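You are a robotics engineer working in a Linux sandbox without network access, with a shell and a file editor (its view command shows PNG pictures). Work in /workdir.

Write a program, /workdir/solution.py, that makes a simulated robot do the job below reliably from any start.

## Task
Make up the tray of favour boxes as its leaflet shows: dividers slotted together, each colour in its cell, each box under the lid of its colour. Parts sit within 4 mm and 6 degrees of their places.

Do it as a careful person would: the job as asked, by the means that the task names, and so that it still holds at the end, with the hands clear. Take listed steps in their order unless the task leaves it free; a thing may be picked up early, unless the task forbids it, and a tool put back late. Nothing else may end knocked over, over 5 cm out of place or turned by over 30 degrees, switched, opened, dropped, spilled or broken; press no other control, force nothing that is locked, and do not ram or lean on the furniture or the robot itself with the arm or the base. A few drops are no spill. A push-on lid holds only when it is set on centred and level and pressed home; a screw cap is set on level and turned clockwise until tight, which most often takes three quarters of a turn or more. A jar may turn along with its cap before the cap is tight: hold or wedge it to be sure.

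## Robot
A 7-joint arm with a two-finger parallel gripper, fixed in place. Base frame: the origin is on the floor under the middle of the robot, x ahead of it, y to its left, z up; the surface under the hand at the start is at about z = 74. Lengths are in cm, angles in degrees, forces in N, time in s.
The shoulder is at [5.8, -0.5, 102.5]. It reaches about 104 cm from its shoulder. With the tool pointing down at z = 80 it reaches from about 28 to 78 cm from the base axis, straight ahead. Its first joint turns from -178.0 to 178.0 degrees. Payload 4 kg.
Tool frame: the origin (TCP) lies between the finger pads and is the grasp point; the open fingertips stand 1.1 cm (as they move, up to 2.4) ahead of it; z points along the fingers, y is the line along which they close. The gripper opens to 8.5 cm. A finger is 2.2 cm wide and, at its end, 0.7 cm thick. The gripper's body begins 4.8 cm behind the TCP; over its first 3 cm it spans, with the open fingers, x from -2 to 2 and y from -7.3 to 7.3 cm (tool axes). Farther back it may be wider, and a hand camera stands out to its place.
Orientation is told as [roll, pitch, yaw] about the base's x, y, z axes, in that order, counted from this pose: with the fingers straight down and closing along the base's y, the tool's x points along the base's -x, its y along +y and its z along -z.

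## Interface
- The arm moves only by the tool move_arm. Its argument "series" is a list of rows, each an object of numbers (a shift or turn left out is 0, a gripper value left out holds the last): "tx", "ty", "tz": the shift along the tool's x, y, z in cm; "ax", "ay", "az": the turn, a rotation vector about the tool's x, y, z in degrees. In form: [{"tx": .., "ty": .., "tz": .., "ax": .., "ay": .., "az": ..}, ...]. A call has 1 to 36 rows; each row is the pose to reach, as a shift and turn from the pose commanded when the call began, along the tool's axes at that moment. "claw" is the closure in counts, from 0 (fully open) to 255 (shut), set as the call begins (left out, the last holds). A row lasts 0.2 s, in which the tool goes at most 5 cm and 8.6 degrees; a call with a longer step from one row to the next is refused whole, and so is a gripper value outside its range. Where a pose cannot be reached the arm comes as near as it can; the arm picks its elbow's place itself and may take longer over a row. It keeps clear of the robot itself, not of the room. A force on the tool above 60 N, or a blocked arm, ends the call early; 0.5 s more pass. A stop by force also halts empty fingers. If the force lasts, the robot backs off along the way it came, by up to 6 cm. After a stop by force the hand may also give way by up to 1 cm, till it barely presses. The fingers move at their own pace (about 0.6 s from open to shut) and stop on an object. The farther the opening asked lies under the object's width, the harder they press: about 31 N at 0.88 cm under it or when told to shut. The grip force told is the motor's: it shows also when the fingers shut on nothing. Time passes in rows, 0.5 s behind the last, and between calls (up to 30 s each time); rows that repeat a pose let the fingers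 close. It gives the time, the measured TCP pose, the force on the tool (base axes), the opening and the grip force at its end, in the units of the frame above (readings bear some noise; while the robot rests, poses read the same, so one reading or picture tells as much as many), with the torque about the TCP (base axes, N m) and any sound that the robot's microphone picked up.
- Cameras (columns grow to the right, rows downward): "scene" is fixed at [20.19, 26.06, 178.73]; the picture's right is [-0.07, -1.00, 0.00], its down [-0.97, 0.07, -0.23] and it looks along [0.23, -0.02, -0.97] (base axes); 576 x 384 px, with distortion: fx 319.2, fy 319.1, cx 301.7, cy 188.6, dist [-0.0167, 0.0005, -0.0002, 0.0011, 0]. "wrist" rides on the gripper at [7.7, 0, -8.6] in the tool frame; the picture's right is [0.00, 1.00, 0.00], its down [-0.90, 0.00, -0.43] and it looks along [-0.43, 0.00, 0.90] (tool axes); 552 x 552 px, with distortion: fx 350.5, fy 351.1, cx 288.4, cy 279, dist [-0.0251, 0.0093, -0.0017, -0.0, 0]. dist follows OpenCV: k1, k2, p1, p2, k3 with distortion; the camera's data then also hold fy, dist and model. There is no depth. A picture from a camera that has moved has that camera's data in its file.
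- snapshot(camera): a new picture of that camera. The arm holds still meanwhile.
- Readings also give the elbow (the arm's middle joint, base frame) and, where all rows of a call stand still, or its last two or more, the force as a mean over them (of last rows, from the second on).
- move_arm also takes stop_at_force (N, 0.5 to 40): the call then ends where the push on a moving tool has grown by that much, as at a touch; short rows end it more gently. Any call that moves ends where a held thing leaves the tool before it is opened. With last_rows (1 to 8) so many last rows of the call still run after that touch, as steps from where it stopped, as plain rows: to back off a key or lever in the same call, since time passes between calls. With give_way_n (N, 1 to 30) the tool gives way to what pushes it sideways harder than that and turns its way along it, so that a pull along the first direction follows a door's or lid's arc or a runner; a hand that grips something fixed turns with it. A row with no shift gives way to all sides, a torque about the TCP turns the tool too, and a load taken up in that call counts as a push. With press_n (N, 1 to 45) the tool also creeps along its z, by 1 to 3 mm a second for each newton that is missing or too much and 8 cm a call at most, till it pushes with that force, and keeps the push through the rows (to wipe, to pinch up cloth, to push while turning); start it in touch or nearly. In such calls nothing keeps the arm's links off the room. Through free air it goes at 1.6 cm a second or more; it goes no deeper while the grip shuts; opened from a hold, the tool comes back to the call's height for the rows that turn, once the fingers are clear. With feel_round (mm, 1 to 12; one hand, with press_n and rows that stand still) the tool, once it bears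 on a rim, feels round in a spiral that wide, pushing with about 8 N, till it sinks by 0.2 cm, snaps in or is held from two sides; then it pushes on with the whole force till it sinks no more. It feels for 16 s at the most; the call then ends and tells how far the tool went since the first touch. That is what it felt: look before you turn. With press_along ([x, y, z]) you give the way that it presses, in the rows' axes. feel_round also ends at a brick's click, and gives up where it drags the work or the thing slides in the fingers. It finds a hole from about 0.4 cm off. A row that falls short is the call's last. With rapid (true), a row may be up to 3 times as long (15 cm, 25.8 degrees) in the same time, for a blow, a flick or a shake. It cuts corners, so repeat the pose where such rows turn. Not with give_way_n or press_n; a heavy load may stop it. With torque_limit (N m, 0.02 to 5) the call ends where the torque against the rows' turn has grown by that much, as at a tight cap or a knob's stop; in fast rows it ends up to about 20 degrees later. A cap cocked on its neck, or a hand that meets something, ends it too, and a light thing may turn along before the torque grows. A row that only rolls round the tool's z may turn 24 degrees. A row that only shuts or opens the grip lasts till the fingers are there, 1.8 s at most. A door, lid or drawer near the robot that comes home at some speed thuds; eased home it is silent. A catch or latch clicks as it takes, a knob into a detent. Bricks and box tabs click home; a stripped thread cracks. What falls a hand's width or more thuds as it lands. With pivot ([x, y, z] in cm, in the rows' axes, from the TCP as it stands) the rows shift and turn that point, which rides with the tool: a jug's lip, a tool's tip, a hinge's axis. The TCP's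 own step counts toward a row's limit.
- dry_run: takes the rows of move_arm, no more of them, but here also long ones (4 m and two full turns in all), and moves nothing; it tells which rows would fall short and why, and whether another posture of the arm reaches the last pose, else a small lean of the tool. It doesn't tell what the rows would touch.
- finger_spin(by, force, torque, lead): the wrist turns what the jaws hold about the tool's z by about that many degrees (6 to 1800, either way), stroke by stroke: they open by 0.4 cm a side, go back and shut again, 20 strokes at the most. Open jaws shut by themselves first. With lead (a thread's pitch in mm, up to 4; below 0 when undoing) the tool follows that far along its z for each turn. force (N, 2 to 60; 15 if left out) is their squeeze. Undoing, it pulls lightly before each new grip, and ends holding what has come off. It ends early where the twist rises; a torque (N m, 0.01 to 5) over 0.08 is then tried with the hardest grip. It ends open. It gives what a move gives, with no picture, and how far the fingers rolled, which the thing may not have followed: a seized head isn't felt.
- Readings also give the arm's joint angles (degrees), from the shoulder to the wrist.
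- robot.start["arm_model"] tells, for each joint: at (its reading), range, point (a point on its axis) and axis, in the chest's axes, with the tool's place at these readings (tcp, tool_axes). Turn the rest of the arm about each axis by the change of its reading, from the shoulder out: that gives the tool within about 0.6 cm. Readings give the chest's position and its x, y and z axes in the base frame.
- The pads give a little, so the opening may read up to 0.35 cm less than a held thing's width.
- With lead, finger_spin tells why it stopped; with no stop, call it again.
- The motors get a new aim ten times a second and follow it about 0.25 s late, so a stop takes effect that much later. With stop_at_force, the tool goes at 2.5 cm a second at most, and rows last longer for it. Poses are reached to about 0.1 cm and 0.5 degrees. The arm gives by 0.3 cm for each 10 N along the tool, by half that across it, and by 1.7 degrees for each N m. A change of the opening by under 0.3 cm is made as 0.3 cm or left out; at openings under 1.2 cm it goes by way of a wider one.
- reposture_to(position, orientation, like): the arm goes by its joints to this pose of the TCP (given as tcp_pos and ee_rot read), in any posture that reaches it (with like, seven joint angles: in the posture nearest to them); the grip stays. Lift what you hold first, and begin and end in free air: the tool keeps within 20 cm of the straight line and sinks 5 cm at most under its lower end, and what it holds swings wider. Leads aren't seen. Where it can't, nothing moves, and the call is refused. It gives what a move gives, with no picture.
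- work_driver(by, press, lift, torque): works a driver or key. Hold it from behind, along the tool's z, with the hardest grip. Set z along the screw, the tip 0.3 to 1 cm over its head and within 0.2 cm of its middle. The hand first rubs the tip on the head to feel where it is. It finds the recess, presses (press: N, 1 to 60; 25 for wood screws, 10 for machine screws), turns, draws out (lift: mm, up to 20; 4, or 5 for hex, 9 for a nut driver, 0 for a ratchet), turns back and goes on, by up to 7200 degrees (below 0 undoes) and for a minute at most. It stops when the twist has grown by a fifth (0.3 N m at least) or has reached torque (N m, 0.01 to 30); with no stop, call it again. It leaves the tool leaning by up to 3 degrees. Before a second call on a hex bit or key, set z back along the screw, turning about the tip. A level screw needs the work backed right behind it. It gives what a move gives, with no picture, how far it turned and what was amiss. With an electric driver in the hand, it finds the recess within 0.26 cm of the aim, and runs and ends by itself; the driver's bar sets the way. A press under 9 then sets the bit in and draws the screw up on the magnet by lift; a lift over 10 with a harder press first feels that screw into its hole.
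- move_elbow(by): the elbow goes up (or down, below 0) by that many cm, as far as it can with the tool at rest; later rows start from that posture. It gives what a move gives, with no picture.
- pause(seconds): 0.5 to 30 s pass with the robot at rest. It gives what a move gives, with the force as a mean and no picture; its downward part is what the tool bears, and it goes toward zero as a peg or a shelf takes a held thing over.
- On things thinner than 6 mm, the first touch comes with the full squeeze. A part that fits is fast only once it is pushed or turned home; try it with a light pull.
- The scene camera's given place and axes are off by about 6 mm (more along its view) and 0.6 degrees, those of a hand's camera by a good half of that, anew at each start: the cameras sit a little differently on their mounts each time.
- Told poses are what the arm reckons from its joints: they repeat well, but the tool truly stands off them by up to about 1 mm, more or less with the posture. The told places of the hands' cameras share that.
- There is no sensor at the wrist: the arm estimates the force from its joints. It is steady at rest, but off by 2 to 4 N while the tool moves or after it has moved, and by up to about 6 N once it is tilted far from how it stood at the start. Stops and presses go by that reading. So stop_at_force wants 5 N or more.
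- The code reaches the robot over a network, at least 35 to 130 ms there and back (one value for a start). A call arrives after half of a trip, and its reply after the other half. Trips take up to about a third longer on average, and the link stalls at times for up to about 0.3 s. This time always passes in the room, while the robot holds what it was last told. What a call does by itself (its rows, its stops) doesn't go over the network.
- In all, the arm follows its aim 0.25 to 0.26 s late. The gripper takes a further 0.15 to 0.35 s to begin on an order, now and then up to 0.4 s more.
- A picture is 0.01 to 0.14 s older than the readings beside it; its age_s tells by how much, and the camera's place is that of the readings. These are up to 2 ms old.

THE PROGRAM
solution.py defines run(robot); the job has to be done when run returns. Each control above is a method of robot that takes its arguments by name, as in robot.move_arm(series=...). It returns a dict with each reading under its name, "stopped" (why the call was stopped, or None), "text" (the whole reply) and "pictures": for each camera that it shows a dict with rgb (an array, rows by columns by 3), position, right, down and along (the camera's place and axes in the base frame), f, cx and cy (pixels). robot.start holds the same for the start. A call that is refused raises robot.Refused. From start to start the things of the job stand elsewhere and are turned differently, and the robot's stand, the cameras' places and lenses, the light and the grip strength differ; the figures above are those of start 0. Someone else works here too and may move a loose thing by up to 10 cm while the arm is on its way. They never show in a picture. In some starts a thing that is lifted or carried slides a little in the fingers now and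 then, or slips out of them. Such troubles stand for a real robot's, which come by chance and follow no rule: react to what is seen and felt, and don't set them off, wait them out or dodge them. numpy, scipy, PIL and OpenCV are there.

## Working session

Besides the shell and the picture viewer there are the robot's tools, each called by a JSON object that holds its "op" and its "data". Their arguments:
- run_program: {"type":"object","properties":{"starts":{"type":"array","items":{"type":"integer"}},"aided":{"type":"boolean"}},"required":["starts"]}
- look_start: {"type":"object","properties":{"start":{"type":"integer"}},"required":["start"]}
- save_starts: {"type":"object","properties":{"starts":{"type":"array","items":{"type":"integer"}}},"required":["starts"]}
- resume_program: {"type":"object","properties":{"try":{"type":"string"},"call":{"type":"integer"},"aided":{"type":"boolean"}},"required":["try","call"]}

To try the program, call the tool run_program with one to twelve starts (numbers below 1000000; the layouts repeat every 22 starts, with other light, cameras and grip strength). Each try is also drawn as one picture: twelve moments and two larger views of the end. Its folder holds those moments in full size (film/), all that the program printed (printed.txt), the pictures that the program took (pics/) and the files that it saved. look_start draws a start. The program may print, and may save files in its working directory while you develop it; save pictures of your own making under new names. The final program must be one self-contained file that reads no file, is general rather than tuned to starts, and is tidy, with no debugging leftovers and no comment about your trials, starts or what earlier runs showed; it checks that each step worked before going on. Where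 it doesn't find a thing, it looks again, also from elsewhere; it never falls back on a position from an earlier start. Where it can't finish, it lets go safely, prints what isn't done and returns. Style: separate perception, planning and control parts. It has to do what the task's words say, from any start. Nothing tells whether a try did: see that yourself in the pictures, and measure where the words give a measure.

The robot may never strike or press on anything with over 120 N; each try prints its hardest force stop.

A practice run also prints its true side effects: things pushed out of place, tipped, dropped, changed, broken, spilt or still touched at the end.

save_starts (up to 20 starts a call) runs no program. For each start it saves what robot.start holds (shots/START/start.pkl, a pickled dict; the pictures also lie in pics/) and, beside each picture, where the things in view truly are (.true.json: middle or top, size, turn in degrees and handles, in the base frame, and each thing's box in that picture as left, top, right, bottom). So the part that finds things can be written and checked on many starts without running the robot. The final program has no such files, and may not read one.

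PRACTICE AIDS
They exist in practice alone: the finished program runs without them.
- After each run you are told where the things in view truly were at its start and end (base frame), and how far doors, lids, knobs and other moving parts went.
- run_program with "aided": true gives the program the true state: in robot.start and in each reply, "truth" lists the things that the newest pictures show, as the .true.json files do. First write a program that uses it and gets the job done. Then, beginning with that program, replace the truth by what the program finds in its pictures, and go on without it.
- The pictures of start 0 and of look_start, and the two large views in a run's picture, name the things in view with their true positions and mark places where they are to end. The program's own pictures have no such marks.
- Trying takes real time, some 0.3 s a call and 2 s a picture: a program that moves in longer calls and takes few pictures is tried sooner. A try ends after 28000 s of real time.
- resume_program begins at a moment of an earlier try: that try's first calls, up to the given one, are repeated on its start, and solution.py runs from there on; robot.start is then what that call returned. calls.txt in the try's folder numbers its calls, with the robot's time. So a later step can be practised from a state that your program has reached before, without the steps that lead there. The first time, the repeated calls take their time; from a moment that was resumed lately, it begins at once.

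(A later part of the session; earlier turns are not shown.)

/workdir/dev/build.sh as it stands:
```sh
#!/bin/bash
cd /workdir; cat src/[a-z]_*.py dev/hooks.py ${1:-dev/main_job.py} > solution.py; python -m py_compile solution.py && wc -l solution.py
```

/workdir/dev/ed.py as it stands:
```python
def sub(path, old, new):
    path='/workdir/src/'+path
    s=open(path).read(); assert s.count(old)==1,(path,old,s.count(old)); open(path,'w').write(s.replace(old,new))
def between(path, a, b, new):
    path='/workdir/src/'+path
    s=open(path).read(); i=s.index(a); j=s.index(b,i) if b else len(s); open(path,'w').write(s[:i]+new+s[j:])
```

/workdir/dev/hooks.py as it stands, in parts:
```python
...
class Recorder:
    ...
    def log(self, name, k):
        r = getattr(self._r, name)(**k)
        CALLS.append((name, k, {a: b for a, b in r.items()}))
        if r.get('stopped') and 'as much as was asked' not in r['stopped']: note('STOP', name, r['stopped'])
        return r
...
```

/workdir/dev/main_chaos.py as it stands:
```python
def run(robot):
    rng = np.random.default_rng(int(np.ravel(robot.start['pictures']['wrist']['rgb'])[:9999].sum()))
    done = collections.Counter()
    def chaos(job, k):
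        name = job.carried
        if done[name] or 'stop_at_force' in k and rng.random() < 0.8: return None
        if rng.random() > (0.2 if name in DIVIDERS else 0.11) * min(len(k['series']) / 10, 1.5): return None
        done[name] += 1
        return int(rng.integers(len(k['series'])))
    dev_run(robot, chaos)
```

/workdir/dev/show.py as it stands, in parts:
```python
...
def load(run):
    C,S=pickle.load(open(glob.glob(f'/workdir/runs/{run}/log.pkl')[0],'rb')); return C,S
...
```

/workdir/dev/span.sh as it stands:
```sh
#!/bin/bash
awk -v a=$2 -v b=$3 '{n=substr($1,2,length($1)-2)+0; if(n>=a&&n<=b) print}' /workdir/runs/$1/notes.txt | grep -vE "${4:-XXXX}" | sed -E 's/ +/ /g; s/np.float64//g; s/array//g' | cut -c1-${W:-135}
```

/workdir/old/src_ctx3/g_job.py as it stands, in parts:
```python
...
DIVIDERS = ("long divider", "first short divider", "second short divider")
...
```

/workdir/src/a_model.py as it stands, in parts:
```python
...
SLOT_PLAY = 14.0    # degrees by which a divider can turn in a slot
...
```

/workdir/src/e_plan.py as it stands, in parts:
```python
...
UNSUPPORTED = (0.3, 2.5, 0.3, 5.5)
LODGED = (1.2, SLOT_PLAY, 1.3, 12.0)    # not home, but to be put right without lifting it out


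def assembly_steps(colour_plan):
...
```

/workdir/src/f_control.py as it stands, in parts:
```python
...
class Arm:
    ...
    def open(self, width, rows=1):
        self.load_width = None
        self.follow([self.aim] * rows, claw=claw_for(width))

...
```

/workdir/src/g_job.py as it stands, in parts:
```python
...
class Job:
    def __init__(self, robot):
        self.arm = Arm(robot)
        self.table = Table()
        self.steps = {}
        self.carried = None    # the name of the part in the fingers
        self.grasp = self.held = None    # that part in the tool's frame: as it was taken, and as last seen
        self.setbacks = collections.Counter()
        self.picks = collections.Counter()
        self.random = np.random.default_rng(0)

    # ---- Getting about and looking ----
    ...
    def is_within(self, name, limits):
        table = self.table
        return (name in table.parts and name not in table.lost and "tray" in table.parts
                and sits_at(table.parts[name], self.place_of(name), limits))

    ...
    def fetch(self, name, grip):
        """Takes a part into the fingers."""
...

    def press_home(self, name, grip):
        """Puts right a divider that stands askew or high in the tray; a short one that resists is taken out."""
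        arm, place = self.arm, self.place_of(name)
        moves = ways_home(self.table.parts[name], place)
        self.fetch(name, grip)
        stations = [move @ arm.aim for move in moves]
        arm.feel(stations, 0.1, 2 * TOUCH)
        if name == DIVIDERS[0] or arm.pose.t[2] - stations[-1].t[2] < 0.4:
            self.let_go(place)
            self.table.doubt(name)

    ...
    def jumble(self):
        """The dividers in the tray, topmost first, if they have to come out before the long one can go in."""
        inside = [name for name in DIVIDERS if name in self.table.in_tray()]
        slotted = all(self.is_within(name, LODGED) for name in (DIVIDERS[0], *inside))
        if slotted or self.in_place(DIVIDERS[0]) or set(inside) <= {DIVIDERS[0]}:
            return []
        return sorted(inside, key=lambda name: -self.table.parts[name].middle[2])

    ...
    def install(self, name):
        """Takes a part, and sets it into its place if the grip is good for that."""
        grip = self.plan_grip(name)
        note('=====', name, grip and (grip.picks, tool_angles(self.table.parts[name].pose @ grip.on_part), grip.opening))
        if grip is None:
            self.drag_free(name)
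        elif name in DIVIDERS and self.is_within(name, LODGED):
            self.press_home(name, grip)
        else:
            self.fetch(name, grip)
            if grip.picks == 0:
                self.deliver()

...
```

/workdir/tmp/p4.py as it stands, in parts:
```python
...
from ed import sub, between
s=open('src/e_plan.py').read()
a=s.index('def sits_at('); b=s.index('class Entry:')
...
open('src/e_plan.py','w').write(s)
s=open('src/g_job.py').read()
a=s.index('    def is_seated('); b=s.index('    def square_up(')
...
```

{"op": "run_program", "data": {"starts": [211,212,214,216,217,218,219,220], "aided": true}}

```text
start 211: the program ran to its end; ended at 1003 s after 536 calls; force stops 0; side effects: none; picture: runs/039_start211/film.png
truly, at the start (base frame, cm): brown favour tray middle [44.5, 29.7, 75.2], turned -45.0 degrees; long slotted divider middle [60.5, 45.3, 76.1], turned -55.0 degrees; short slotted divider middle [54.3, 41.0, 76.1], turned -55.0 degrees; short slotted divider middle [57.4, 43.1, 76.1], turned -55.0 degrees; red favour box middle [30.6, 39.7, 76.0], turned 52.0 degrees; red favour box lid middle [25.2, 31.8, 74.8], turned 42.0 degrees; yellow favour box middle [42.0, 56.3, 76.0], turned -141.0 degrees; yellow favour box lid middle [78.6, 14.9, 74.8], turned 64.0 degrees; green favour box middle [64.2, 16.2, 76.0], turned 9.0 degrees; green favour box lid middle [48.4, 11.4, 74.8], turned -56.0 degrees; pink favour box middle [20.6, 41.6, 76.0], turned 167.0 degrees; pink favour box lid middle [66.9, 30.6, 74.8], turned 10.0 degrees; blue favour box middle [34.9, 48.2, 76.0], turned 46.0 degrees; blue favour box lid middle [71.6, 7.3, 74.8], turned 15.0 degrees; white favour box middle [40.2, 18.1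, 76.0], turned -120.0 degrees; white favour box lid middle [61.0, 1.0, 74.8], turned -74.0 degrees
truly, at the end (base frame, cm): brown favour tray middle [44.2, 29.9, 75.2], turned -44.0 degrees; long slotted divider middle [44.2, 30.0, 75.4], turned -44.0 degrees; red favour box lid middle [42.2, 35.7, 77.7], turned 46.0 degrees; yellow favour box lid middle [46.1, 31.9, 77.7], turned 46.0 degrees; green favour box lid middle [50.0, 28.2, 77.7], turned -134.0 degrees; pink favour box lid middle [38.4, 31.7, 77.7], turned 46.0 degrees; blue favour box lid middle [42.3, 27.9, 77.7], turned 46.0 degrees; white favour box lid middle [46.3, 24.2, 77.7], turned -44.0 degrees; divider rack middle [57.4, 43.1, 74.7], turned -55.0 degrees; favour tray leaflet middle [63.9, 62.4, 87.3], turned -43.0 degrees
DONE {'long divider': 1, 'first short divider': 2, 'second short divider': 1, 'green box': 1, 'white lid': 1}

start 212: the program ran to its end; ended at 594 s after 340 calls; force stops 0; side effects: none; picture: runs/039_start212/film.png
truly, at the start (base frame, cm): brown favour tray middle [48.5, 20.2, 75.2], turned -136.0 degrees; long slotted divider middle [60.3, 37.5, 76.1], turned -46.0 degrees; short slotted divider middle [54.8, 32.2, 76.1], turned -46.0 degrees; short slotted divider middle [57.6, 34.8, 76.1], turned -46.0 degrees; red favour box middle [39.9, 60.4, 76.0], turned -133.0 degrees; red favour box lid middle [69.2, 3.6, 74.8], turned 19.0 degrees; yellow favour box middle [37.1, 27.5, 76.0], turned -138.0 degrees; yellow favour box lid middle [84.4, 13.4, 74.8], turned -116.0 degrees; green favour box middle [36.1, 51.1, 76.0], turned -127.0 degrees; green favour box lid middle [55.9, 0.7, 74.8], turned -56.0 degrees; pink favour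 box middle [26.5, 34.2, 76.0], turned -64.0 degrees; pink favour box lid middle [64.7, 23.6, 74.8], turned -102.0 degrees; blue favour box middle [30.3, 41.9, 76.0], turned -115.0 degrees; blue favour box lid middle [71.2, 15.5, 74.8], turned 169.0 degrees; white favour box middle [58.4, 13.5, 76.0], turned 116.0 degrees; white favour box lid middle [71.6, 28.3, 74.8], turned 53.0 degrees
truly, at the end (base frame, cm): brown favour tray middle [48.5, 20.3, 75.2], turned -135.0 degrees; short slotted divider middle [46.7, 18.4, 75.4], turned -45.0 degrees; red favour box lid middle [54.3, 22.2, 77.7], turned 45.0 degrees; yellow favour box lid middle [50.5, 18.3, 77.7], turned -46.0 degrees; green favour box lid middle [46.6, 14.5, 77.7], turned -46.0 degrees; pink favour box lid middle [50.5, 26.0, 77.7], turned -135.0 degrees; blue favour box lid middle [46.6, 22.2, 77.7], turned -136.0 degrees; white favour box lid middle [42.9, 18.3, 77.7], turned 45.0 degrees; divider rack middle [57.6, 34.8, 74.7], turned -46.0 degrees; favour tray leaflet middle [67.7, 58.5, 87.3], turned -41.0 degrees
DONE {'red box': 1}

start 214: the program ran to its end; ended at 716 s after 404 calls; force stops 0; side effects: none; picture: runs/039_start214/film.png
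truly, at the start (base frame, cm): brown favour tray middle [45.0, 17.6, 75.2], turned 81.0 degrees; long slotted divider middle [72.0, 19.5, 76.1], turned -89.0 degrees; short slotted divider middle [64.4, 19.4, 76.1], turned -89.0 degrees; short slotted divider middle [68.2, 19.5, 76.1], turned -89.0 degrees; red favour box middle [54.5, 56.7, 76.0], turned 89.0 degrees; red favour box lid middle [54.7, 2.8, 74.8], turned 59.0 degrees; yellow favour box middle [61.6, 39.0, 76.0], turned -145.0 degrees; yellow favour box lid middle [56.5, -10.4, 74.8], turned 70.0 degrees; green favour box middle [66.4, 30.1, 76.0], turned -93.0 degrees; green favour box lid middle [74.9, -6.5, 74.8], turned -16.0 degrees; pink favour box middle [58.3, 16.6, 76.0], turned 169.0 degrees; pink favour box lid middle [43.4, -4.6, 74.8], turned 41.0 degrees; blue favour box middle [43.0, 52.9, 76.0], turned -141.0 degrees; blue favour box lid middle [66.0, -1.9, 74.8], turned 111.0 degrees; white favour box middle [45.4, 37.0, 76.0], turned -59.0 degrees; white favour box lid middle [53.9, -20.3, 74.8], turned -30.0 degrees
truly, at the end (base frame, cm): brown favour tray middle [44.8, 18.3, 75.2], turned 81.0 degrees; short slotted divider middle [45.2, 21.0, 75.4], turned 171.0 degrees; short slotted divider middle [44.4, 15.6, 75.4], turned 171.0 degrees; red favour box lid middle [48.3, 23.3, 77.7], turned 82.0 degrees; yellow favour box lid middle [47.5, 17.9, 77.7], turned 171.0 degrees; green favour box lid middle [46.7, 12.6, 77.7], turned 171.0 degrees; pink favour box lid middle [43.0, 24.1, 77.7], turned -9.0 degrees; blue favour box lid middle [42.2, 18.8, 77.7], turned 81.0 degrees; white favour box middle [41.4, 13.2, 76.3], turned -99.0 degrees; white favour box lid middle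 [41.4, 13.2, 77.7], turned -9.0 degrees; divider rack middle [68.2, 19.5, 74.7], turned -89.0 degrees; favour tray leaflet middle [85.7, 22.0, 87.3], turned -90.0 degrees
DONE {'green lid': 2, 'pink lid': 1}

start 216: the program ran to its end; ended at 867 s after 352 calls; force stops 0; side effects: none; picture: runs/039_start216/film.png
truly, at the start (base frame, cm): brown favour tray middle [49.1, 24.5, 75.2], turned -34.0 degrees; long slotted divider middle [57.6, 45.7, 76.1], turned -61.0 degrees; short slotted divider middle [51.0, 42.0, 76.1], turned -61.0 degrees; short slotted divider middle [54.3, 43.8, 76.1], turned -61.0 degrees; red favour box middle [36.1, 21.0, 76.0], turned -118.0 degrees; red favour box lid middle [41.9, 14.3, 74.8], turned 114.0 degrees; yellow favour box middle [34.6, 34.7, 76.0], turned -135.0 degrees; yellow favour box lid middle [68.0, -6.5, 74.8], turned 113.0 degrees; green favour box middle [29.5, 43.0, 76.0], turned 70.0 degrees; green favour box lid middle [71.9, 29.6, 74.8], turned 88.0 degrees; pink favour box middle [34.7, 59.1, 76.0], turned -120.0 degrees; pink favour box lid middle [67.0, 15.5, 74.8], turned -107.0 degrees; blue favour box middle [18.7, 39.4, 76.0], turned 178.0 degrees; blue favour box lid middle [60.9, -1.0, 74.8], turned 158.0 degrees; white favour box middle [42.3, 40.0, 76.0], turned -46.0 degrees; white favour box lid middle [58.9, 10.0, 74.8], turned -71.0 degrees
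truly, at the end (base frame, cm): brown favour tray middle [46.0, 27.6, 75.2], turned -35.0 degrees; long slotted divider middle [46.0, 27.7, 76.4], turned -34.0 degrees; short slotted divider middle [51.2, 42.0, 76.1], turned -61.0 degrees; short slotted divider middle [54.5, 43.9, 76.1], turned -61.0 degrees; red favour box middle [36.1, 21.0, 76.0], turned -118.0 degrees; red favour box lid middle [41.9, 14.3, 74.8], turned 114.0 degrees; yellow favour box middle [34.6, 34.7, 76.0], turned -135.0 degrees; yellow favour box lid middle [68.0, -6.5, 74.8], turned 113.0 degrees; green favour box middle [29.5, 43.0, 76.0], turned 70.0 degrees; green favour box lid middle [71.9, 29.6, 74.8], turned 88.0 degrees; pink favour box middle [34.7, 59.1, 76.0], turned -120.0 degrees; pink favour box lid middle [67.0, 15.5, 74.8], turned -107.0 degrees; blue favour box middle [18.7, 39.4, 76.0], turned 178.0 degrees; blue favour box lid middle [60.9, -1.0, 74.8], turned 158.0 degrees; white favour box middle [42.2, 40.1, 76.0], turned -47.0 degrees; white favour box lid middle [58.9, 10.0, 74.8], turned -71.0 degrees
FAILED Unfinished('the long divider does not go into its place') {'long divider': 2}

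start 217: the program ran to its end; ended at 1569 s after 723 calls; force stops 0; side effects: none; picture: runs/039_start217/film.png
truly, at the start (base frame, cm): brown favour tray middle [48.8, 23.7, 75.2], turned -38.0 degrees; long slotted divider middle [61.4, 39.5, 76.1], turned -45.0 degrees; short slotted divider middle [56.0, 34.1, 76.1], turned -45.0 degrees; short slotted divider middle [58.7, 36.8, 76.1], turned -45.0 degrees; red favour box middle [40.2, 42.6, 76.0], turned 140.0 degrees; red favour box lid middle [78.6, 2.6, 74.8], turned -111.0 degrees; yellow favour box middle [27.4, 43.3, 76.0], turned -100.0 degrees; yellow favour box lid middle [58.4, 9.1, 74.8], turned -27.0 degrees; green favour box middle [31.4, 25.0, 76.0], turned -75.0 degrees; green favour box lid middle [68.2, 0.6, 74.8], turned 95.0 degrees; pink favour box middle [39.0, 33.3, 76.0], turned 133.0 degrees; pink favour box lid middle [71.6, 30.6, 74.8], turned 21.0 degrees; blue favour box middle [23.7, 32.0, 76.0], turned 59.0 degrees; blue favour box lid middle [67.3, 17.7, 74.8], turned 55.0 degrees; white favour box middle [36.7, 17.8, 76.0], turned 42.0 degrees; white favour box lid middle [48.0, 6.8, 74.8], turned 75.0 degrees
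truly, at the end (base frame, cm): brown favour tray middle [47.8, 24.9, 75.2], turned -37.0 degrees; red favour box middle [45.3, 30.4, 76.3], turned -37.0 degrees; red favour box lid middle [45.3, 30.4, 77.7], turned -37.0 degrees; yellow favour box lid middle [49.5, 27.0, 77.7], turned -37.0 degrees; green favour box lid middle [53.9, 23.9, 77.7], turned -37.0 degrees; pink favour box lid middle [42.0, 26.1, 77.7], turned 53.0 degrees; blue favour box lid middle [46.3, 22.8, 77.7], turned 53.0 degrees; white favour box lid middle [50.6, 19.6, 77.7], turned 53.0 degrees; divider rack middle [58.7, 36.8, 74.7], turned -45.0 degrees; favour tray leaflet middle [69.3, 60.0, 87.3], turned -47.0 degrees
DONE {'long divider': 2, 'first short divider': 2, 'red box': 1, 'green box': 1, 'white box': 1, 'blue box': 3, 'green lid': 1, 'blue lid': 1, 'white lid': 1}

start 218: the program ran to its end; ended at 809 s after 430 calls; force stops 0; side effects: none; picture: runs/039_start218/film.png
truly, at the start (base frame, cm): brown favour tray middle [38.7, 28.2, 75.2], turned -52.0 degrees; long slotted divider middle [54.3, 41.6, 76.1], turned -33.0 degrees; short slotted divider middle [50.2, 35.2, 76.1], turned -33.0 degrees; short slotted divider middle [52.2, 38.4, 76.1], turned -33.0 degrees; red favour box middle [19.1, 46.9, 76.0], turned -122.0 degrees; red favour box lid middle [30.1, 18.9, 74.8], turned -10.0 degrees; yellow favour box middle [36.4, 13.7, 76.0], turned -39.0 degrees; yellow favour box lid middle [56.9, 22.1, 74.8], turned 27.0 degrees; green favour box middle [35.3, 50.5, 76.0], turned 41.0 degrees; green favour box lid middle [67.8, 1.1, 74.8], turned -121.0 degrees; pink favour box middle [25.8, 34.9, 76.0], turned -156.0 degrees;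 pink favour box lid middle [49.0, 11.1, 74.8], turned -92.0 degrees; blue favour box middle [32.8, 61.1, 76.0], turned 33.0 degrees; blue favour box lid middle [41.6, 5.0, 74.8], turned 61.0 degrees; white favour box middle [24.9, 57.7, 76.0], turned -62.0 degrees; white favour box lid middle [54.4, 1.1, 74.8], turned 158.0 degrees
truly, at the end (base frame, cm): brown favour tray middle [39.1, 27.8, 75.2], turned -52.0 degrees; short slotted divider middle [37.5, 30.0, 75.4], turned 38.0 degrees; red favour box lid middle [37.9, 33.8, 77.7], turned -52.0 degrees; yellow favour box lid middle [41.2, 29.5, 77.7], turned 128.0 degrees; green favour box lid middle [44.5, 25.3, 77.7], turned 38.0 degrees; pink favour box lid middle [33.7, 30.4, 77.7], turned -52.0 degrees; blue favour box lid middle [37.0, 26.2, 77.7], turned 128.0 degrees; white favour box lid middle [40.4, 21.9, 77.7], turned -143.0 degrees; divider rack middle [52.2, 38.4, 74.7], turned -33.0 degrees; favour tray leaflet middle [68.3, 52.4, 87.3], turned -40.0 degrees
DONE {'first short divider': 1, 'green box': 1, 'white box': 1, 'green lid': 1}

start 219: the program ran to its end; ended at 865 s after 349 calls; force stops 0; side effects: none; picture: runs/039_start219/film.png
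truly, at the start (base frame, cm): brown favour tray middle [37.7, 28.3, 75.2], turned 85.0 degrees; long slotted divider middle [59.6, 46.6, 76.1], turned -42.0 degrees; short slotted divider middle [54.5, 41.0, 76.1], turned -42.0 degrees; short slotted divider middle [57.0, 43.8, 76.1], turned -42.0 degrees; red favour box middle [32.0, 46.4, 76.0], turned 6.0 degrees; red favour box lid middle [54.0, 19.2, 74.8], turned -120.0 degrees; yellow favour box middle [15.0, 57.7, 76.0], turned 105.0 degrees; yellow favour box lid middle [65.1, 34.0, 74.8], turned -124.0 degrees; green favour box middle [34.7, 57.4, 76.0], turned -54.0 degrees; green favour box lid middle [69.9, 17.8, 74.8], turned 117.0 degrees; pink favour box middle [47.2, 54.9, 76.0], turned -43.0 degrees; pink favour box lid middle [60.3, 25.2, 74.8], turned -11.0 degrees; blue favour box middle [25.3, 62.0, 76.0], turned -147.0 degrees; blue favour box lid middle [77.5, 35.5, 74.8], turned 35.0 degrees; white favour box middle [16.9, 48.5, 76.0], turned -144.0 degrees; white favour box lid middle [59.1, 12.1, 74.8], turned 8.0 degrees
truly, at the end (base frame, cm): brown favour tray middle [38.5, 34.1, 75.2], turned 84.0 degrees; long slotted divider middle [38.6, 34.1, 76.4], turned 85.0 degrees; short slotted divider middle [54.5, 40.9, 76.1], turned -42.0 degrees; short slotted divider middle [57.0, 43.8, 76.1], turned -42.0 degrees; red favour box middle [32.0, 46.4, 76.0], turned 6.0 degrees; red favour box lid middle [54.0, 19.2, 74.8], turned -120.0 degrees; yellow favour box middle [15.0, 57.7, 76.0], turned 105.0 degrees; yellow favour box lid middle [65.1, 34.0, 74.8], turned -124.0 degrees; green favour box middle [34.7, 57.4, 76.0], turned -54.0 degrees; green favour box lid middle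 [69.9, 17.8, 74.8], turned 117.0 degrees; pink favour box middle [47.2, 54.9, 76.0], turned -43.0 degrees; pink favour box lid middle [60.3, 25.2, 74.8], turned -11.0 degrees; blue favour box middle [25.3, 62.0, 76.0], turned -147.0 degrees; blue favour box lid middle [77.5, 35.5, 74.8], turned 35.0 degrees; white favour box middle [16.9, 48.5, 76.0], turned -144.0 degrees; white favour box lid middle [59.1, 12.1, 74.8], turned 8.0 degrees
FAILED Unfinished('the long divider does not go into its place') {'long divider': 1}

start 220: the program ran to its end; ended at 1035 s after 544 calls; force stops 0; side effects: none; picture: runs/039_start220/film.png
truly, at the start (base frame, cm): brown favour tray middle [43.8, 16.0, 75.2], turned -89.0 degrees; long slotted divider middle [58.7, 36.3, 76.1], turned -51.0 degrees; short slotted divider middle [52.8, 31.6, 76.1], turned -51.0 degrees; short slotted divider middle [55.7, 33.9, 76.1], turned -51.0 degrees; red favour box middle [37.0, 47.0, 76.0], turned -143.0 degrees; red favour box lid middle [64.5, 14.9, 74.8], turned 138.0 degrees; yellow favour box middle [28.5, 24.1, 76.0], turned -9.0 degrees; yellow favour box lid middle [53.2, -3.4, 74.8], turned -154.0 degrees; green favour box middle [35.4, 28.2, 76.0], turned -57.0 degrees; green favour box lid middle [80.3, 7.0, 74.8], turned -65.0 degrees; pink favour box middle [26.7, 46.6, 76.0], turned 73.0 degrees; pink favour box lid middle [77.7, 21.9, 74.8], turned 109.0 degrees; blue favour box middle [20.0, 37.5, 76.0], turned -96.0 degrees; blue favour box lid middle [77.4, -9.1, 74.8], turned -86.0 degrees; white favour box middle [45.3, 41.9, 76.0], turned -170.0 degrees; white favour box lid middle [59.9, 2.3, 74.8], turned -36.0 degrees
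truly, at the end (base frame, cm): brown favour tray middle [44.0, 16.0, 75.2], turned -89.0 degrees; short slotted divider middle [44.0, 18.7, 75.4], turned 1.0 degrees; red favour box lid middle [46.7, 21.5, 77.7], turned 91.0 degrees; yellow favour box lid middle [46.7, 16.1, 77.7], turned -88.0 degrees; green favour box lid middle [46.8, 10.6, 77.7], turned 1.0 degrees; pink favour box lid middle [41.2, 21.5, 77.7], turned 1.0 degrees; blue favour box lid middle [41.3, 16.0, 77.7], turned -89.0 degrees; white favour box lid middle [41.3, 10.6, 77.7], turned 1.0 degrees; divider rack middle [55.7, 33.9, 74.7], turned -51.0 degrees
DONE {'second short divider': 1, 'green box': 1, 'white box': 1, 'blue box': 2, 'pink lid': 3, 'blue lid': 1}
```

```bash
cd /workdir; for r in 216 219; do echo "#### $r"; W=125 dev/span.sh 039_start$r 28 110 'settle|(box|lid|rack|short divider) sup |slots|\] fallen 0|File|Trace|raise|self\.|job\.' | head -42; done
```

```text
#### 216
[29] long divider sup 0.93 view 1.00 brown mis 0.4 at [57.52 45.79 75. ] yaw 119.5 d [-0.04 0.09 -0. ] r [ 0. -0. 0.08]
[31] feel True [ 0.04 0.01 -0.06] [0.8, -1.3, 0.1]
[32] gripped 0.41 32.6
[33] STOP move_arm stopped in row 5: the held thing left the tool; the commanded pose is now the measured one
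[33] SETBACK long divider the jaws are empty
[43] seated long divider 0.28 [-0.5 -0.22 0. ] 9.23
[43] fallen long divider 0.79 [57.56 45.76 76.01] 0.33
[43] ===== long divider (0, ([119.64, 0.07, -0.32]), 1.7)
[47] long divider sup 0.95 view 1.00 brown mis 0.6 at [57.61 45.79 74.91] yaw -60.4 d [ 0.04 0.03 -0. ] r [-0. 0. -0.01]
[49] feel True [ 0.03 -0.02 -0. ] [0.4, -0.1, -1.3]
[50] gripped 0.41 33.3
[53] in hand sup 0.96 view 0.41 brown mis 0.5 at [49.03 24.6 80.01] yaw -33.6 d [ 0.03 0.01 -0. ] r [-0. 0.04 0.01]
[53] tray sup 0.98 view 0.61 brown mis 0.2 at [49.03 24.5 74. ] yaw -33.6 d [ 0.02 -0.06 -0. ] r [0. 0. 0.01]
[58] in hand sup 0.97 view 0.41 brown mis 0.6 at [49.17 24.39 77.28] yaw -33.6 d [ 0.02 0. -0. ] r [0.01 0.04 0.08]
[58] CHAOS long divider 5 15
[61] SETBACK long divider the jaws are empty
[62] STOP move_arm stopped in row 3: the held thing left the tool; the commanded pose is now the measured one
[69] loaded tray 0.93 [-0.02 0.03 -0.04] 0.15 1 [0.25, 0.26, 0.26, 0.28, 0.43, 0.45, 0.73, 0.88, 0.88, 0.88, 0.88, 0.88, 0.93
[69] seated long divider 0.61 [0.08 0.02 0. ] 0.82
[69] fallen long divider 0.8 [49.09 24.47 76.3 ] 7.8
[69] ===== long divider (0, ([146.79, -7.8 , -1.97]), 1.7)
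[72] long divider sup 0.95 view 1.00 brown mis 0.5 at [49.22 24.41 75.21] yaw -33.4 d [0. 0.03 0. ] r [ 0. 0. -0.18]
[76] feel True [-0.05 0.12 -0.03] [-0.2, -0.6, 0.7]
[77] gripped 0.41 33.3
[78] feel False [-0.13 0.33 0.85] [0.6, 0.5, -1.3]
[79] feel False [-0.57 0.32 0.84] [0.5, -0.6, -2.1]
[80] feel False [-0.38 0.24 0.83] [0.7, 0.8, 0.9]
[81] feel False [-0.4 0.31 0.79] [0.3, -0.9, -1.9]
[93] loaded tray 0.86 [-0.23 0.28 -0.04] 0.29 2 [0.2, 0.21, 0.23, 0.23, 0.32, 0.33, 0.34, 0.47, 0.62, 0.69, 0.81, 0.81, 0.81,
[93] seated long divider 0.51 [-0.19 -0.39 0. ] -3.19
[93] fallen long divider 0.84 [48.8 24.77 76.38] 7.29
[93] ===== long divider (0, ([146.58, -7.29, 1.96]), 1.7)
[96] long divider sup 0.99 view 1.00 brown mis 0.6 at [48.93 24.66 75.29] yaw 146.5 d [ 0.02 -0.04 -0. ] r [-0. -0. -0.1]
[98] feel True [ 0.02 0.02 -0.07] [0.1, -0.6, -1.0]
[99] gripped 0.41 33.3
[100] feel False [-0.26 0.21 0.99] [-0.7, -0.5, -1.6]
[101] feel False [-0.5 0.43 0.93] [1.4, 0.4, 0.5]
[102] feel False [-0.27 0.25 0.93] [0.6, -0.8, 1.0]
[103] feel False [-0.33 0.32 0.87] [1.9, -0.9, 0.3]
#### 219
[30] long divider sup 0.92 view 1.00 brown mis 0.5 at [59.51 46.58 75. ] yaw 138.0 d [-0.07 -0.01 0. ] r [0. 0. 0.02]
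[32] feel True [-0.01 0.03 0.04] [-0.4, -0.8, 0.2]
[33] gripped 0.4 18.7
[37] in hand sup 0.95 view 0.43 brown mis 0.5 at [37.66 28.42 80.02] yaw -95.0 d [0.02 0.01 0. ] r [-0.05 0. 0.05]
[37] tray sup 0.96 view 0.59 brown mis 0.2 at [37.67 28.33 74.01] yaw -94.8 d [-0.01 -0.02 0.01] r [ 0. -0. -0.01]
[39] CHAOS long divider 0 1
[41] SETBACK long divider the jaws are empty
[51] loaded tray 0.88 [ 0. 0.01 -0.03] 0.08 1 [0.23, 0.23, 0.24, 0.24, 0.27, 0.3, 0.33, 0.34, 0.51, 0.55, 0.66, 0.72, 0.82, 0
[51] seated long divider 0.63 [ 0.01 -0.12 0. ] -0.14
[51] fallen long divider 0.84 [37.66 28.16 76.4 ] 8.12
[51] ===== long divider (0, ([85.06, -8.12, -1.87]), 1.7)
[55] long divider sup 0.93 view 1.00 brown mis 0.5 at [37.67 27.99 75.31] yaw -95.1 d [ 0.03 -0.01 0. ] r [ 0. -0. -0.17]
[57] feel True [-0.02 -0. 0.01] [-1.1, -1.8, 0.2]
[58] gripped 0.4 18.4
[59] feel False [0.09 0.4 1.03] [-0.6, -0.7, 0.6]
[60] feel False [0.13 0.63 1.01] [-1.1, -0.7, 3.2]
[61] feel False [0.05 0.54 1.04] [-0.6, -1.2, 1.6]
[73] loaded tray 0.78 [ 0.02 0.39 -0.03] 0.29 2 [0.15, 0.18, 0.31, 0.33, 0.36, 0.38, 0.38, 0.41, 0.5, 0.57, 0.6, 0.72, 0.73, 
[73] seated long divider 0.63 [-0.08 -0.03 0.01] -0.54
[73] fallen long divider 0.83 [37.64 28.7 76.32] 7.65
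[73] ===== long divider (0, ([-94.89, 7.62, 4.63]), 1.7)
[75] long divider sup 0.92 view 1.00 brown mis 0.5 at [37.61 28.54 75.23] yaw 85.1 d [-0.02 -0.01 0. ] r [-0. -0. -0.01]
[77] feel True [ 0.04 0.03 -0.02] [-1.5, -0.7, 1.1]
[78] gripped 0.4 18.7
[79] feel False [0.03 0.38 0.93] [-1.5, -1.8, 1.7]
[80] feel False [0.07 0.52 0.83] [-1.7, -0.6, 0.9]
[93] loaded tray 0.7 [ 0.07 0.48 -0.03] 0.06 2 [0.14, 0.26, 0.31, 0.32, 0.32, 0.34, 0.35, 0.36, 0.38, 0.52, 0.55, 0.61, 0.61,
[93] seated long divider 0.6 [-0.2 0.35 0. ] -0.3
[93] fallen long divider 0.82 [37.56 29.2 76.35] 7.77
[93] ===== long divider (0, ([85.43, -7.6 , -1.61]), 1.7)
[97] long divider sup 0.98 view 1.00 brown mis 0.5 at [37.62 29. 75.26] yaw 85.4 d [ 0.04 -0.05 0. ] r [ 0. -0. -0.02]
[100] feel True [-0.03 0.02 -0.11] [-1.1, -1.2, -0.4]
[101] gripped 0.4 18.7
[102] feel False [-0.06 0.33 0.87] [-1.9, -0.1, 0.0]
[103] feel False [-0.11 0.6 0.85] [-1.4, -1.1, 0.0]
[104] feel False [-0.16 0.32 0.89] [-1.5, -0.6, 1.6]
[105] feel False [-0.19 0.58 0.8 ] [-3.5, 0.2, 0.6]
```

```bash
cd /workdir && python3 - <<'E'
import pickle
for run in ('039_start216','039_start219'):
    C,S=pickle.load(open(f'/workdir/runs/{run}/log.pkl','rb'))
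    last=None; n=0
    for k in range(28,130):
        nm,a,r=C[k-1]
        cur=[(t['centre'],t['yaw'],t['tilt']) for t in r.get('truth') or [] if 'long' in t['name'] or t['name']=='brown favour tray']
        if len(cur)==2 and cur!=last and n<16: print(run[-3:],k,r.get('tcp_pos'),r.get('grip_width'),cur); last=cur; n+=1
E
```

```text
216 28 [57.56, 45.7, 82.73] 1.68 [([49.1, 24.5, 75.2], -34.0, 0), ([57.6, 45.7, 76.1], -61.0, 0)]
216 32 [57.57, 45.79, 78.34] 0.41 [([49.1, 24.5, 75.2], -34.0, 0), ([57.7, 45.7, 76.1], -61.0, 1)]
216 33 [57.58, 45.81, 83.11] 0.0 [([49.1, 24.5, 75.2], -34.0, 0), ([57.7, 45.7, 76.1], -60.0, 0)]
216 50 [57.61, 45.76, 78.2] 0.41 [([49.1, 24.5, 75.2], -34.0, 0), ([57.7, 45.7, 76.1], -61.0, 1)]
216 51 [57.64, 45.82, 83.34] 0.41 [([49.1, 24.5, 75.2], -34.0, 0), ([57.8, 45.7, 81.3], -61.0, 0)]
216 52 [48.99, 24.58, 83.28] 0.41 [([49.1, 24.5, 75.2], -34.0, 0), ([49.1, 24.5, 81.2], -34.0, 0)]
216 54 [49.07, 24.48, 83.68] 0.41 [([49.1, 24.5, 75.2], -34.0, 0), ([49.3, 24.4, 81.6], -34.0, 3)]
216 55 [49.16, 24.5, 80.56] 0.41 [([49.1, 24.5, 75.2], -34.0, 0), ([49.4, 24.4, 78.5], -34.0, 3)]
216 56 [49.14, 24.46, 80.53] 0.41 [([49.1, 24.5, 75.2], -34.0, 0), ([49.3, 24.3, 78.5], -34.0, 3)]
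216 57 [49.01, 24.44, 80.56] 0.41 [([49.1, 24.5, 75.2], -34.0, 0), ([49.2, 24.3, 78.5], -34.0, 3)]
216 59 [49.08, 24.42, 79.9] 0.41 [([49.1, 24.5, 75.2], -34.0, 0), ([49.3, 24.3, 77.8], -34.0, 3)]
216 60 [48.89, 24.51, 79.74] 1.39 [([49.1, 24.5, 75.2], -34.0, 0), ([49.2, 24.4, 76.5], -34.0, 8)]
216 61 [48.89, 24.61, 79.95] 0.0 [([49.1, 24.5, 75.2], -34.0, 0), ([49.2, 24.5, 76.4], -33.0, 8)]
216 62 [48.91, 24.59, 82.1] 0.0 [([49.1, 24.5, 75.2], -34.0, 0), ([49.2, 24.4, 76.4], -33.0, 8)]
216 77 [48.76, 24.6, 78.45] 0.41 [([49.1, 24.5, 75.2], -34.0, 0), ([49.2, 24.4, 76.4], -34.0, 8)]
216 78 [48.84, 24.73, 78.39] 0.41 [([49.0, 24.6, 75.2], -34.0, 0), ([49.1, 24.7, 76.4], -34.0, 8)]
219 28 [48.72, 37.55, 84.1] 1.72 [([37.7, 28.3, 75.2], 85.0, 0), ([59.6, 46.6, 76.1], -42.0, 0)]
219 33 [59.43, 46.52, 78.31] 0.4 [([37.7, 28.3, 75.2], 85.0, 0), ([59.5, 46.5, 76.1], -42.0, 3)]
219 34 [59.42, 46.52, 83.41] 0.4 [([37.7, 28.3, 75.2], 85.0, 0), ([59.5, 46.5, 81.2], -42.0, 3)]
219 35 [39.82, 30.03, 83.43] 0.4 [([37.7, 28.3, 75.2], 85.0, 0), ([39.9, 30.0, 81.2], 73.0, 1)]
219 36 [37.64, 28.39, 83.35] 0.4 [([37.7, 28.3, 75.2], 85.0, 0), ([37.7, 28.3, 81.1], 85.0, 0)]
219 38 [37.66, 28.23, 83.73] 0.4 [([37.7, 28.3, 75.2], 85.0, 0), ([37.7, 28.0, 81.5], 85.0, 3)]
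219 39 [37.59, 28.26, 80.57] 0.4 [([37.7, 28.3, 75.2], 85.0, 0), ([37.6, 28.1, 78.3], 85.0, 3)]
219 40 [37.7, 28.25, 80.56] 1.4 [([37.7, 28.3, 75.2], 85.0, 0), ([37.7, 28.1, 76.5], 85.0, 8)]
219 59 [37.68, 28.74, 78.57] 0.4 [([37.8, 28.5, 75.2], 85.0, 0), ([37.8, 28.5, 76.4], 85.0, 8)]
219 60 [37.72, 28.97, 78.55] 0.4 [([37.8, 28.7, 75.3], 85.0, 0), ([37.8, 28.7, 76.4], 85.0, 8)]
219 61 [37.64, 28.88, 78.58] 0.4 [([37.8, 28.7, 75.2], 85.0, 0), ([37.8, 28.6, 76.4], 85.0, 8)]
219 62 [37.63, 28.87, 78.57] 0.8 [([37.8, 28.7, 75.2], 85.0, 0), ([37.7, 28.7, 76.4], 85.0, 8)]
219 78 [37.43, 29.03, 78.47] 0.4 [([37.7, 28.7, 75.2], 85.0, 0), ([37.6, 28.7, 76.4], 85.0, 9)]
219 79 [37.47, 29.12, 78.46] 0.4 [([37.8, 29.0, 75.2], 85.0, 0), ([37.7, 29.0, 76.4], 85.0, 9)]
219 80 [37.51, 29.26, 78.36] 0.4 [([37.8, 29.1, 75.2], 85.0, 0), ([37.7, 29.2, 76.4], 85.0, 9)]
219 81 [37.45, 29.3, 78.28] 0.8 [([37.8, 29.2, 75.2], 85.0, 0), ([37.7, 29.2, 76.4], 85.0, 8)]
```

```bash
cd /workdir && python3 - <<'E'
exec(open('/workdir/dev/ed.py').read())
sub('e_plan.py','''LODGED = (1.2, SLOT_PLAY, 1.3, 12.0)    # not home, but to be put right without lifting it out
''','''LODGED = (1.2, SLOT_PLAY, 1.3, 12.0)    # not home, but to be put right without lifting it out
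SUNK = (1.2, SLOT_PLAY, 0.6, 12.0)    # likewise, and too low to have an end on the tray's rim
''')
sub('g_job.py','''        self.picks = collections.Counter()
''','''        self.picks = collections.Counter()
        self.presses = collections.Counter()
''')
sub('g_job.py','''    def press_home(self, name, grip):
''','''    def worth_pressing(self, name):
        limits = SUNK if name == DIVIDERS[0] else LODGED
        return name in DIVIDERS and self.presses[name] < 3 and self.is_within(name, limits)

    def press_home(self, name, grip):
''')
sub('g_job.py','''        self.fetch(name, grip)
        stations = ''','''        self.fetch(name, grip)
        self.presses[name] += 1
        stations = ''')
sub('g_job.py','elif name in DIVIDERS and self.is_within(name, LODGED):','elif self.worth_pressing(name):')
sub('g_job.py','slotted = all(self.is_within(name, LODGED) for name in (DIVIDERS[0], *inside))','slotted = self.worth_pressing(DIVIDERS[0]) and all(self.is_within(name, LODGED) for name in inside)')
E
for r in 211 214 217 218 220; do echo "#### $r"; grep -E "SETBACK|CHAOS" runs/039_start$r/notes.txt | sed -E 's/ +/ /g' | cut -c1-90 | grep -v "jaws are empty" | grep -v CHAOS; done; grep -h "placed .*short" runs/039_*/notes.txt | python3 -c "
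import sys,re
print(sorted(float(re.findall(r'\[([^\]]*)\]',l)[2].split()[2]) for l in sys.stdin))"; dev/build.sh dev/main_chaos.py
```

```text
#### 211
#### 214
[289] SETBACK green lid the green lid is not where it should be
#### 217
[95] SETBACK long divider the long divider is not where it should be
[211] SETBACK first short divider the first short divider had to be worked free
[466] SETBACK blue box the blue box has slid in the fingers
[477] SETBACK blue box the blue box has shifted
#### 218
[72] SETBACK first short divider the first short divider does not sit in its place
#### 220
[407] SETBACK pink lid the pink lid is not where it should be
[0.03, 0.03, 0.04, 0.05, 0.06, 0.07, 0.08, 0.08, 0.09, 0.09, 0.09, 0.17]
2479 solution.py
```

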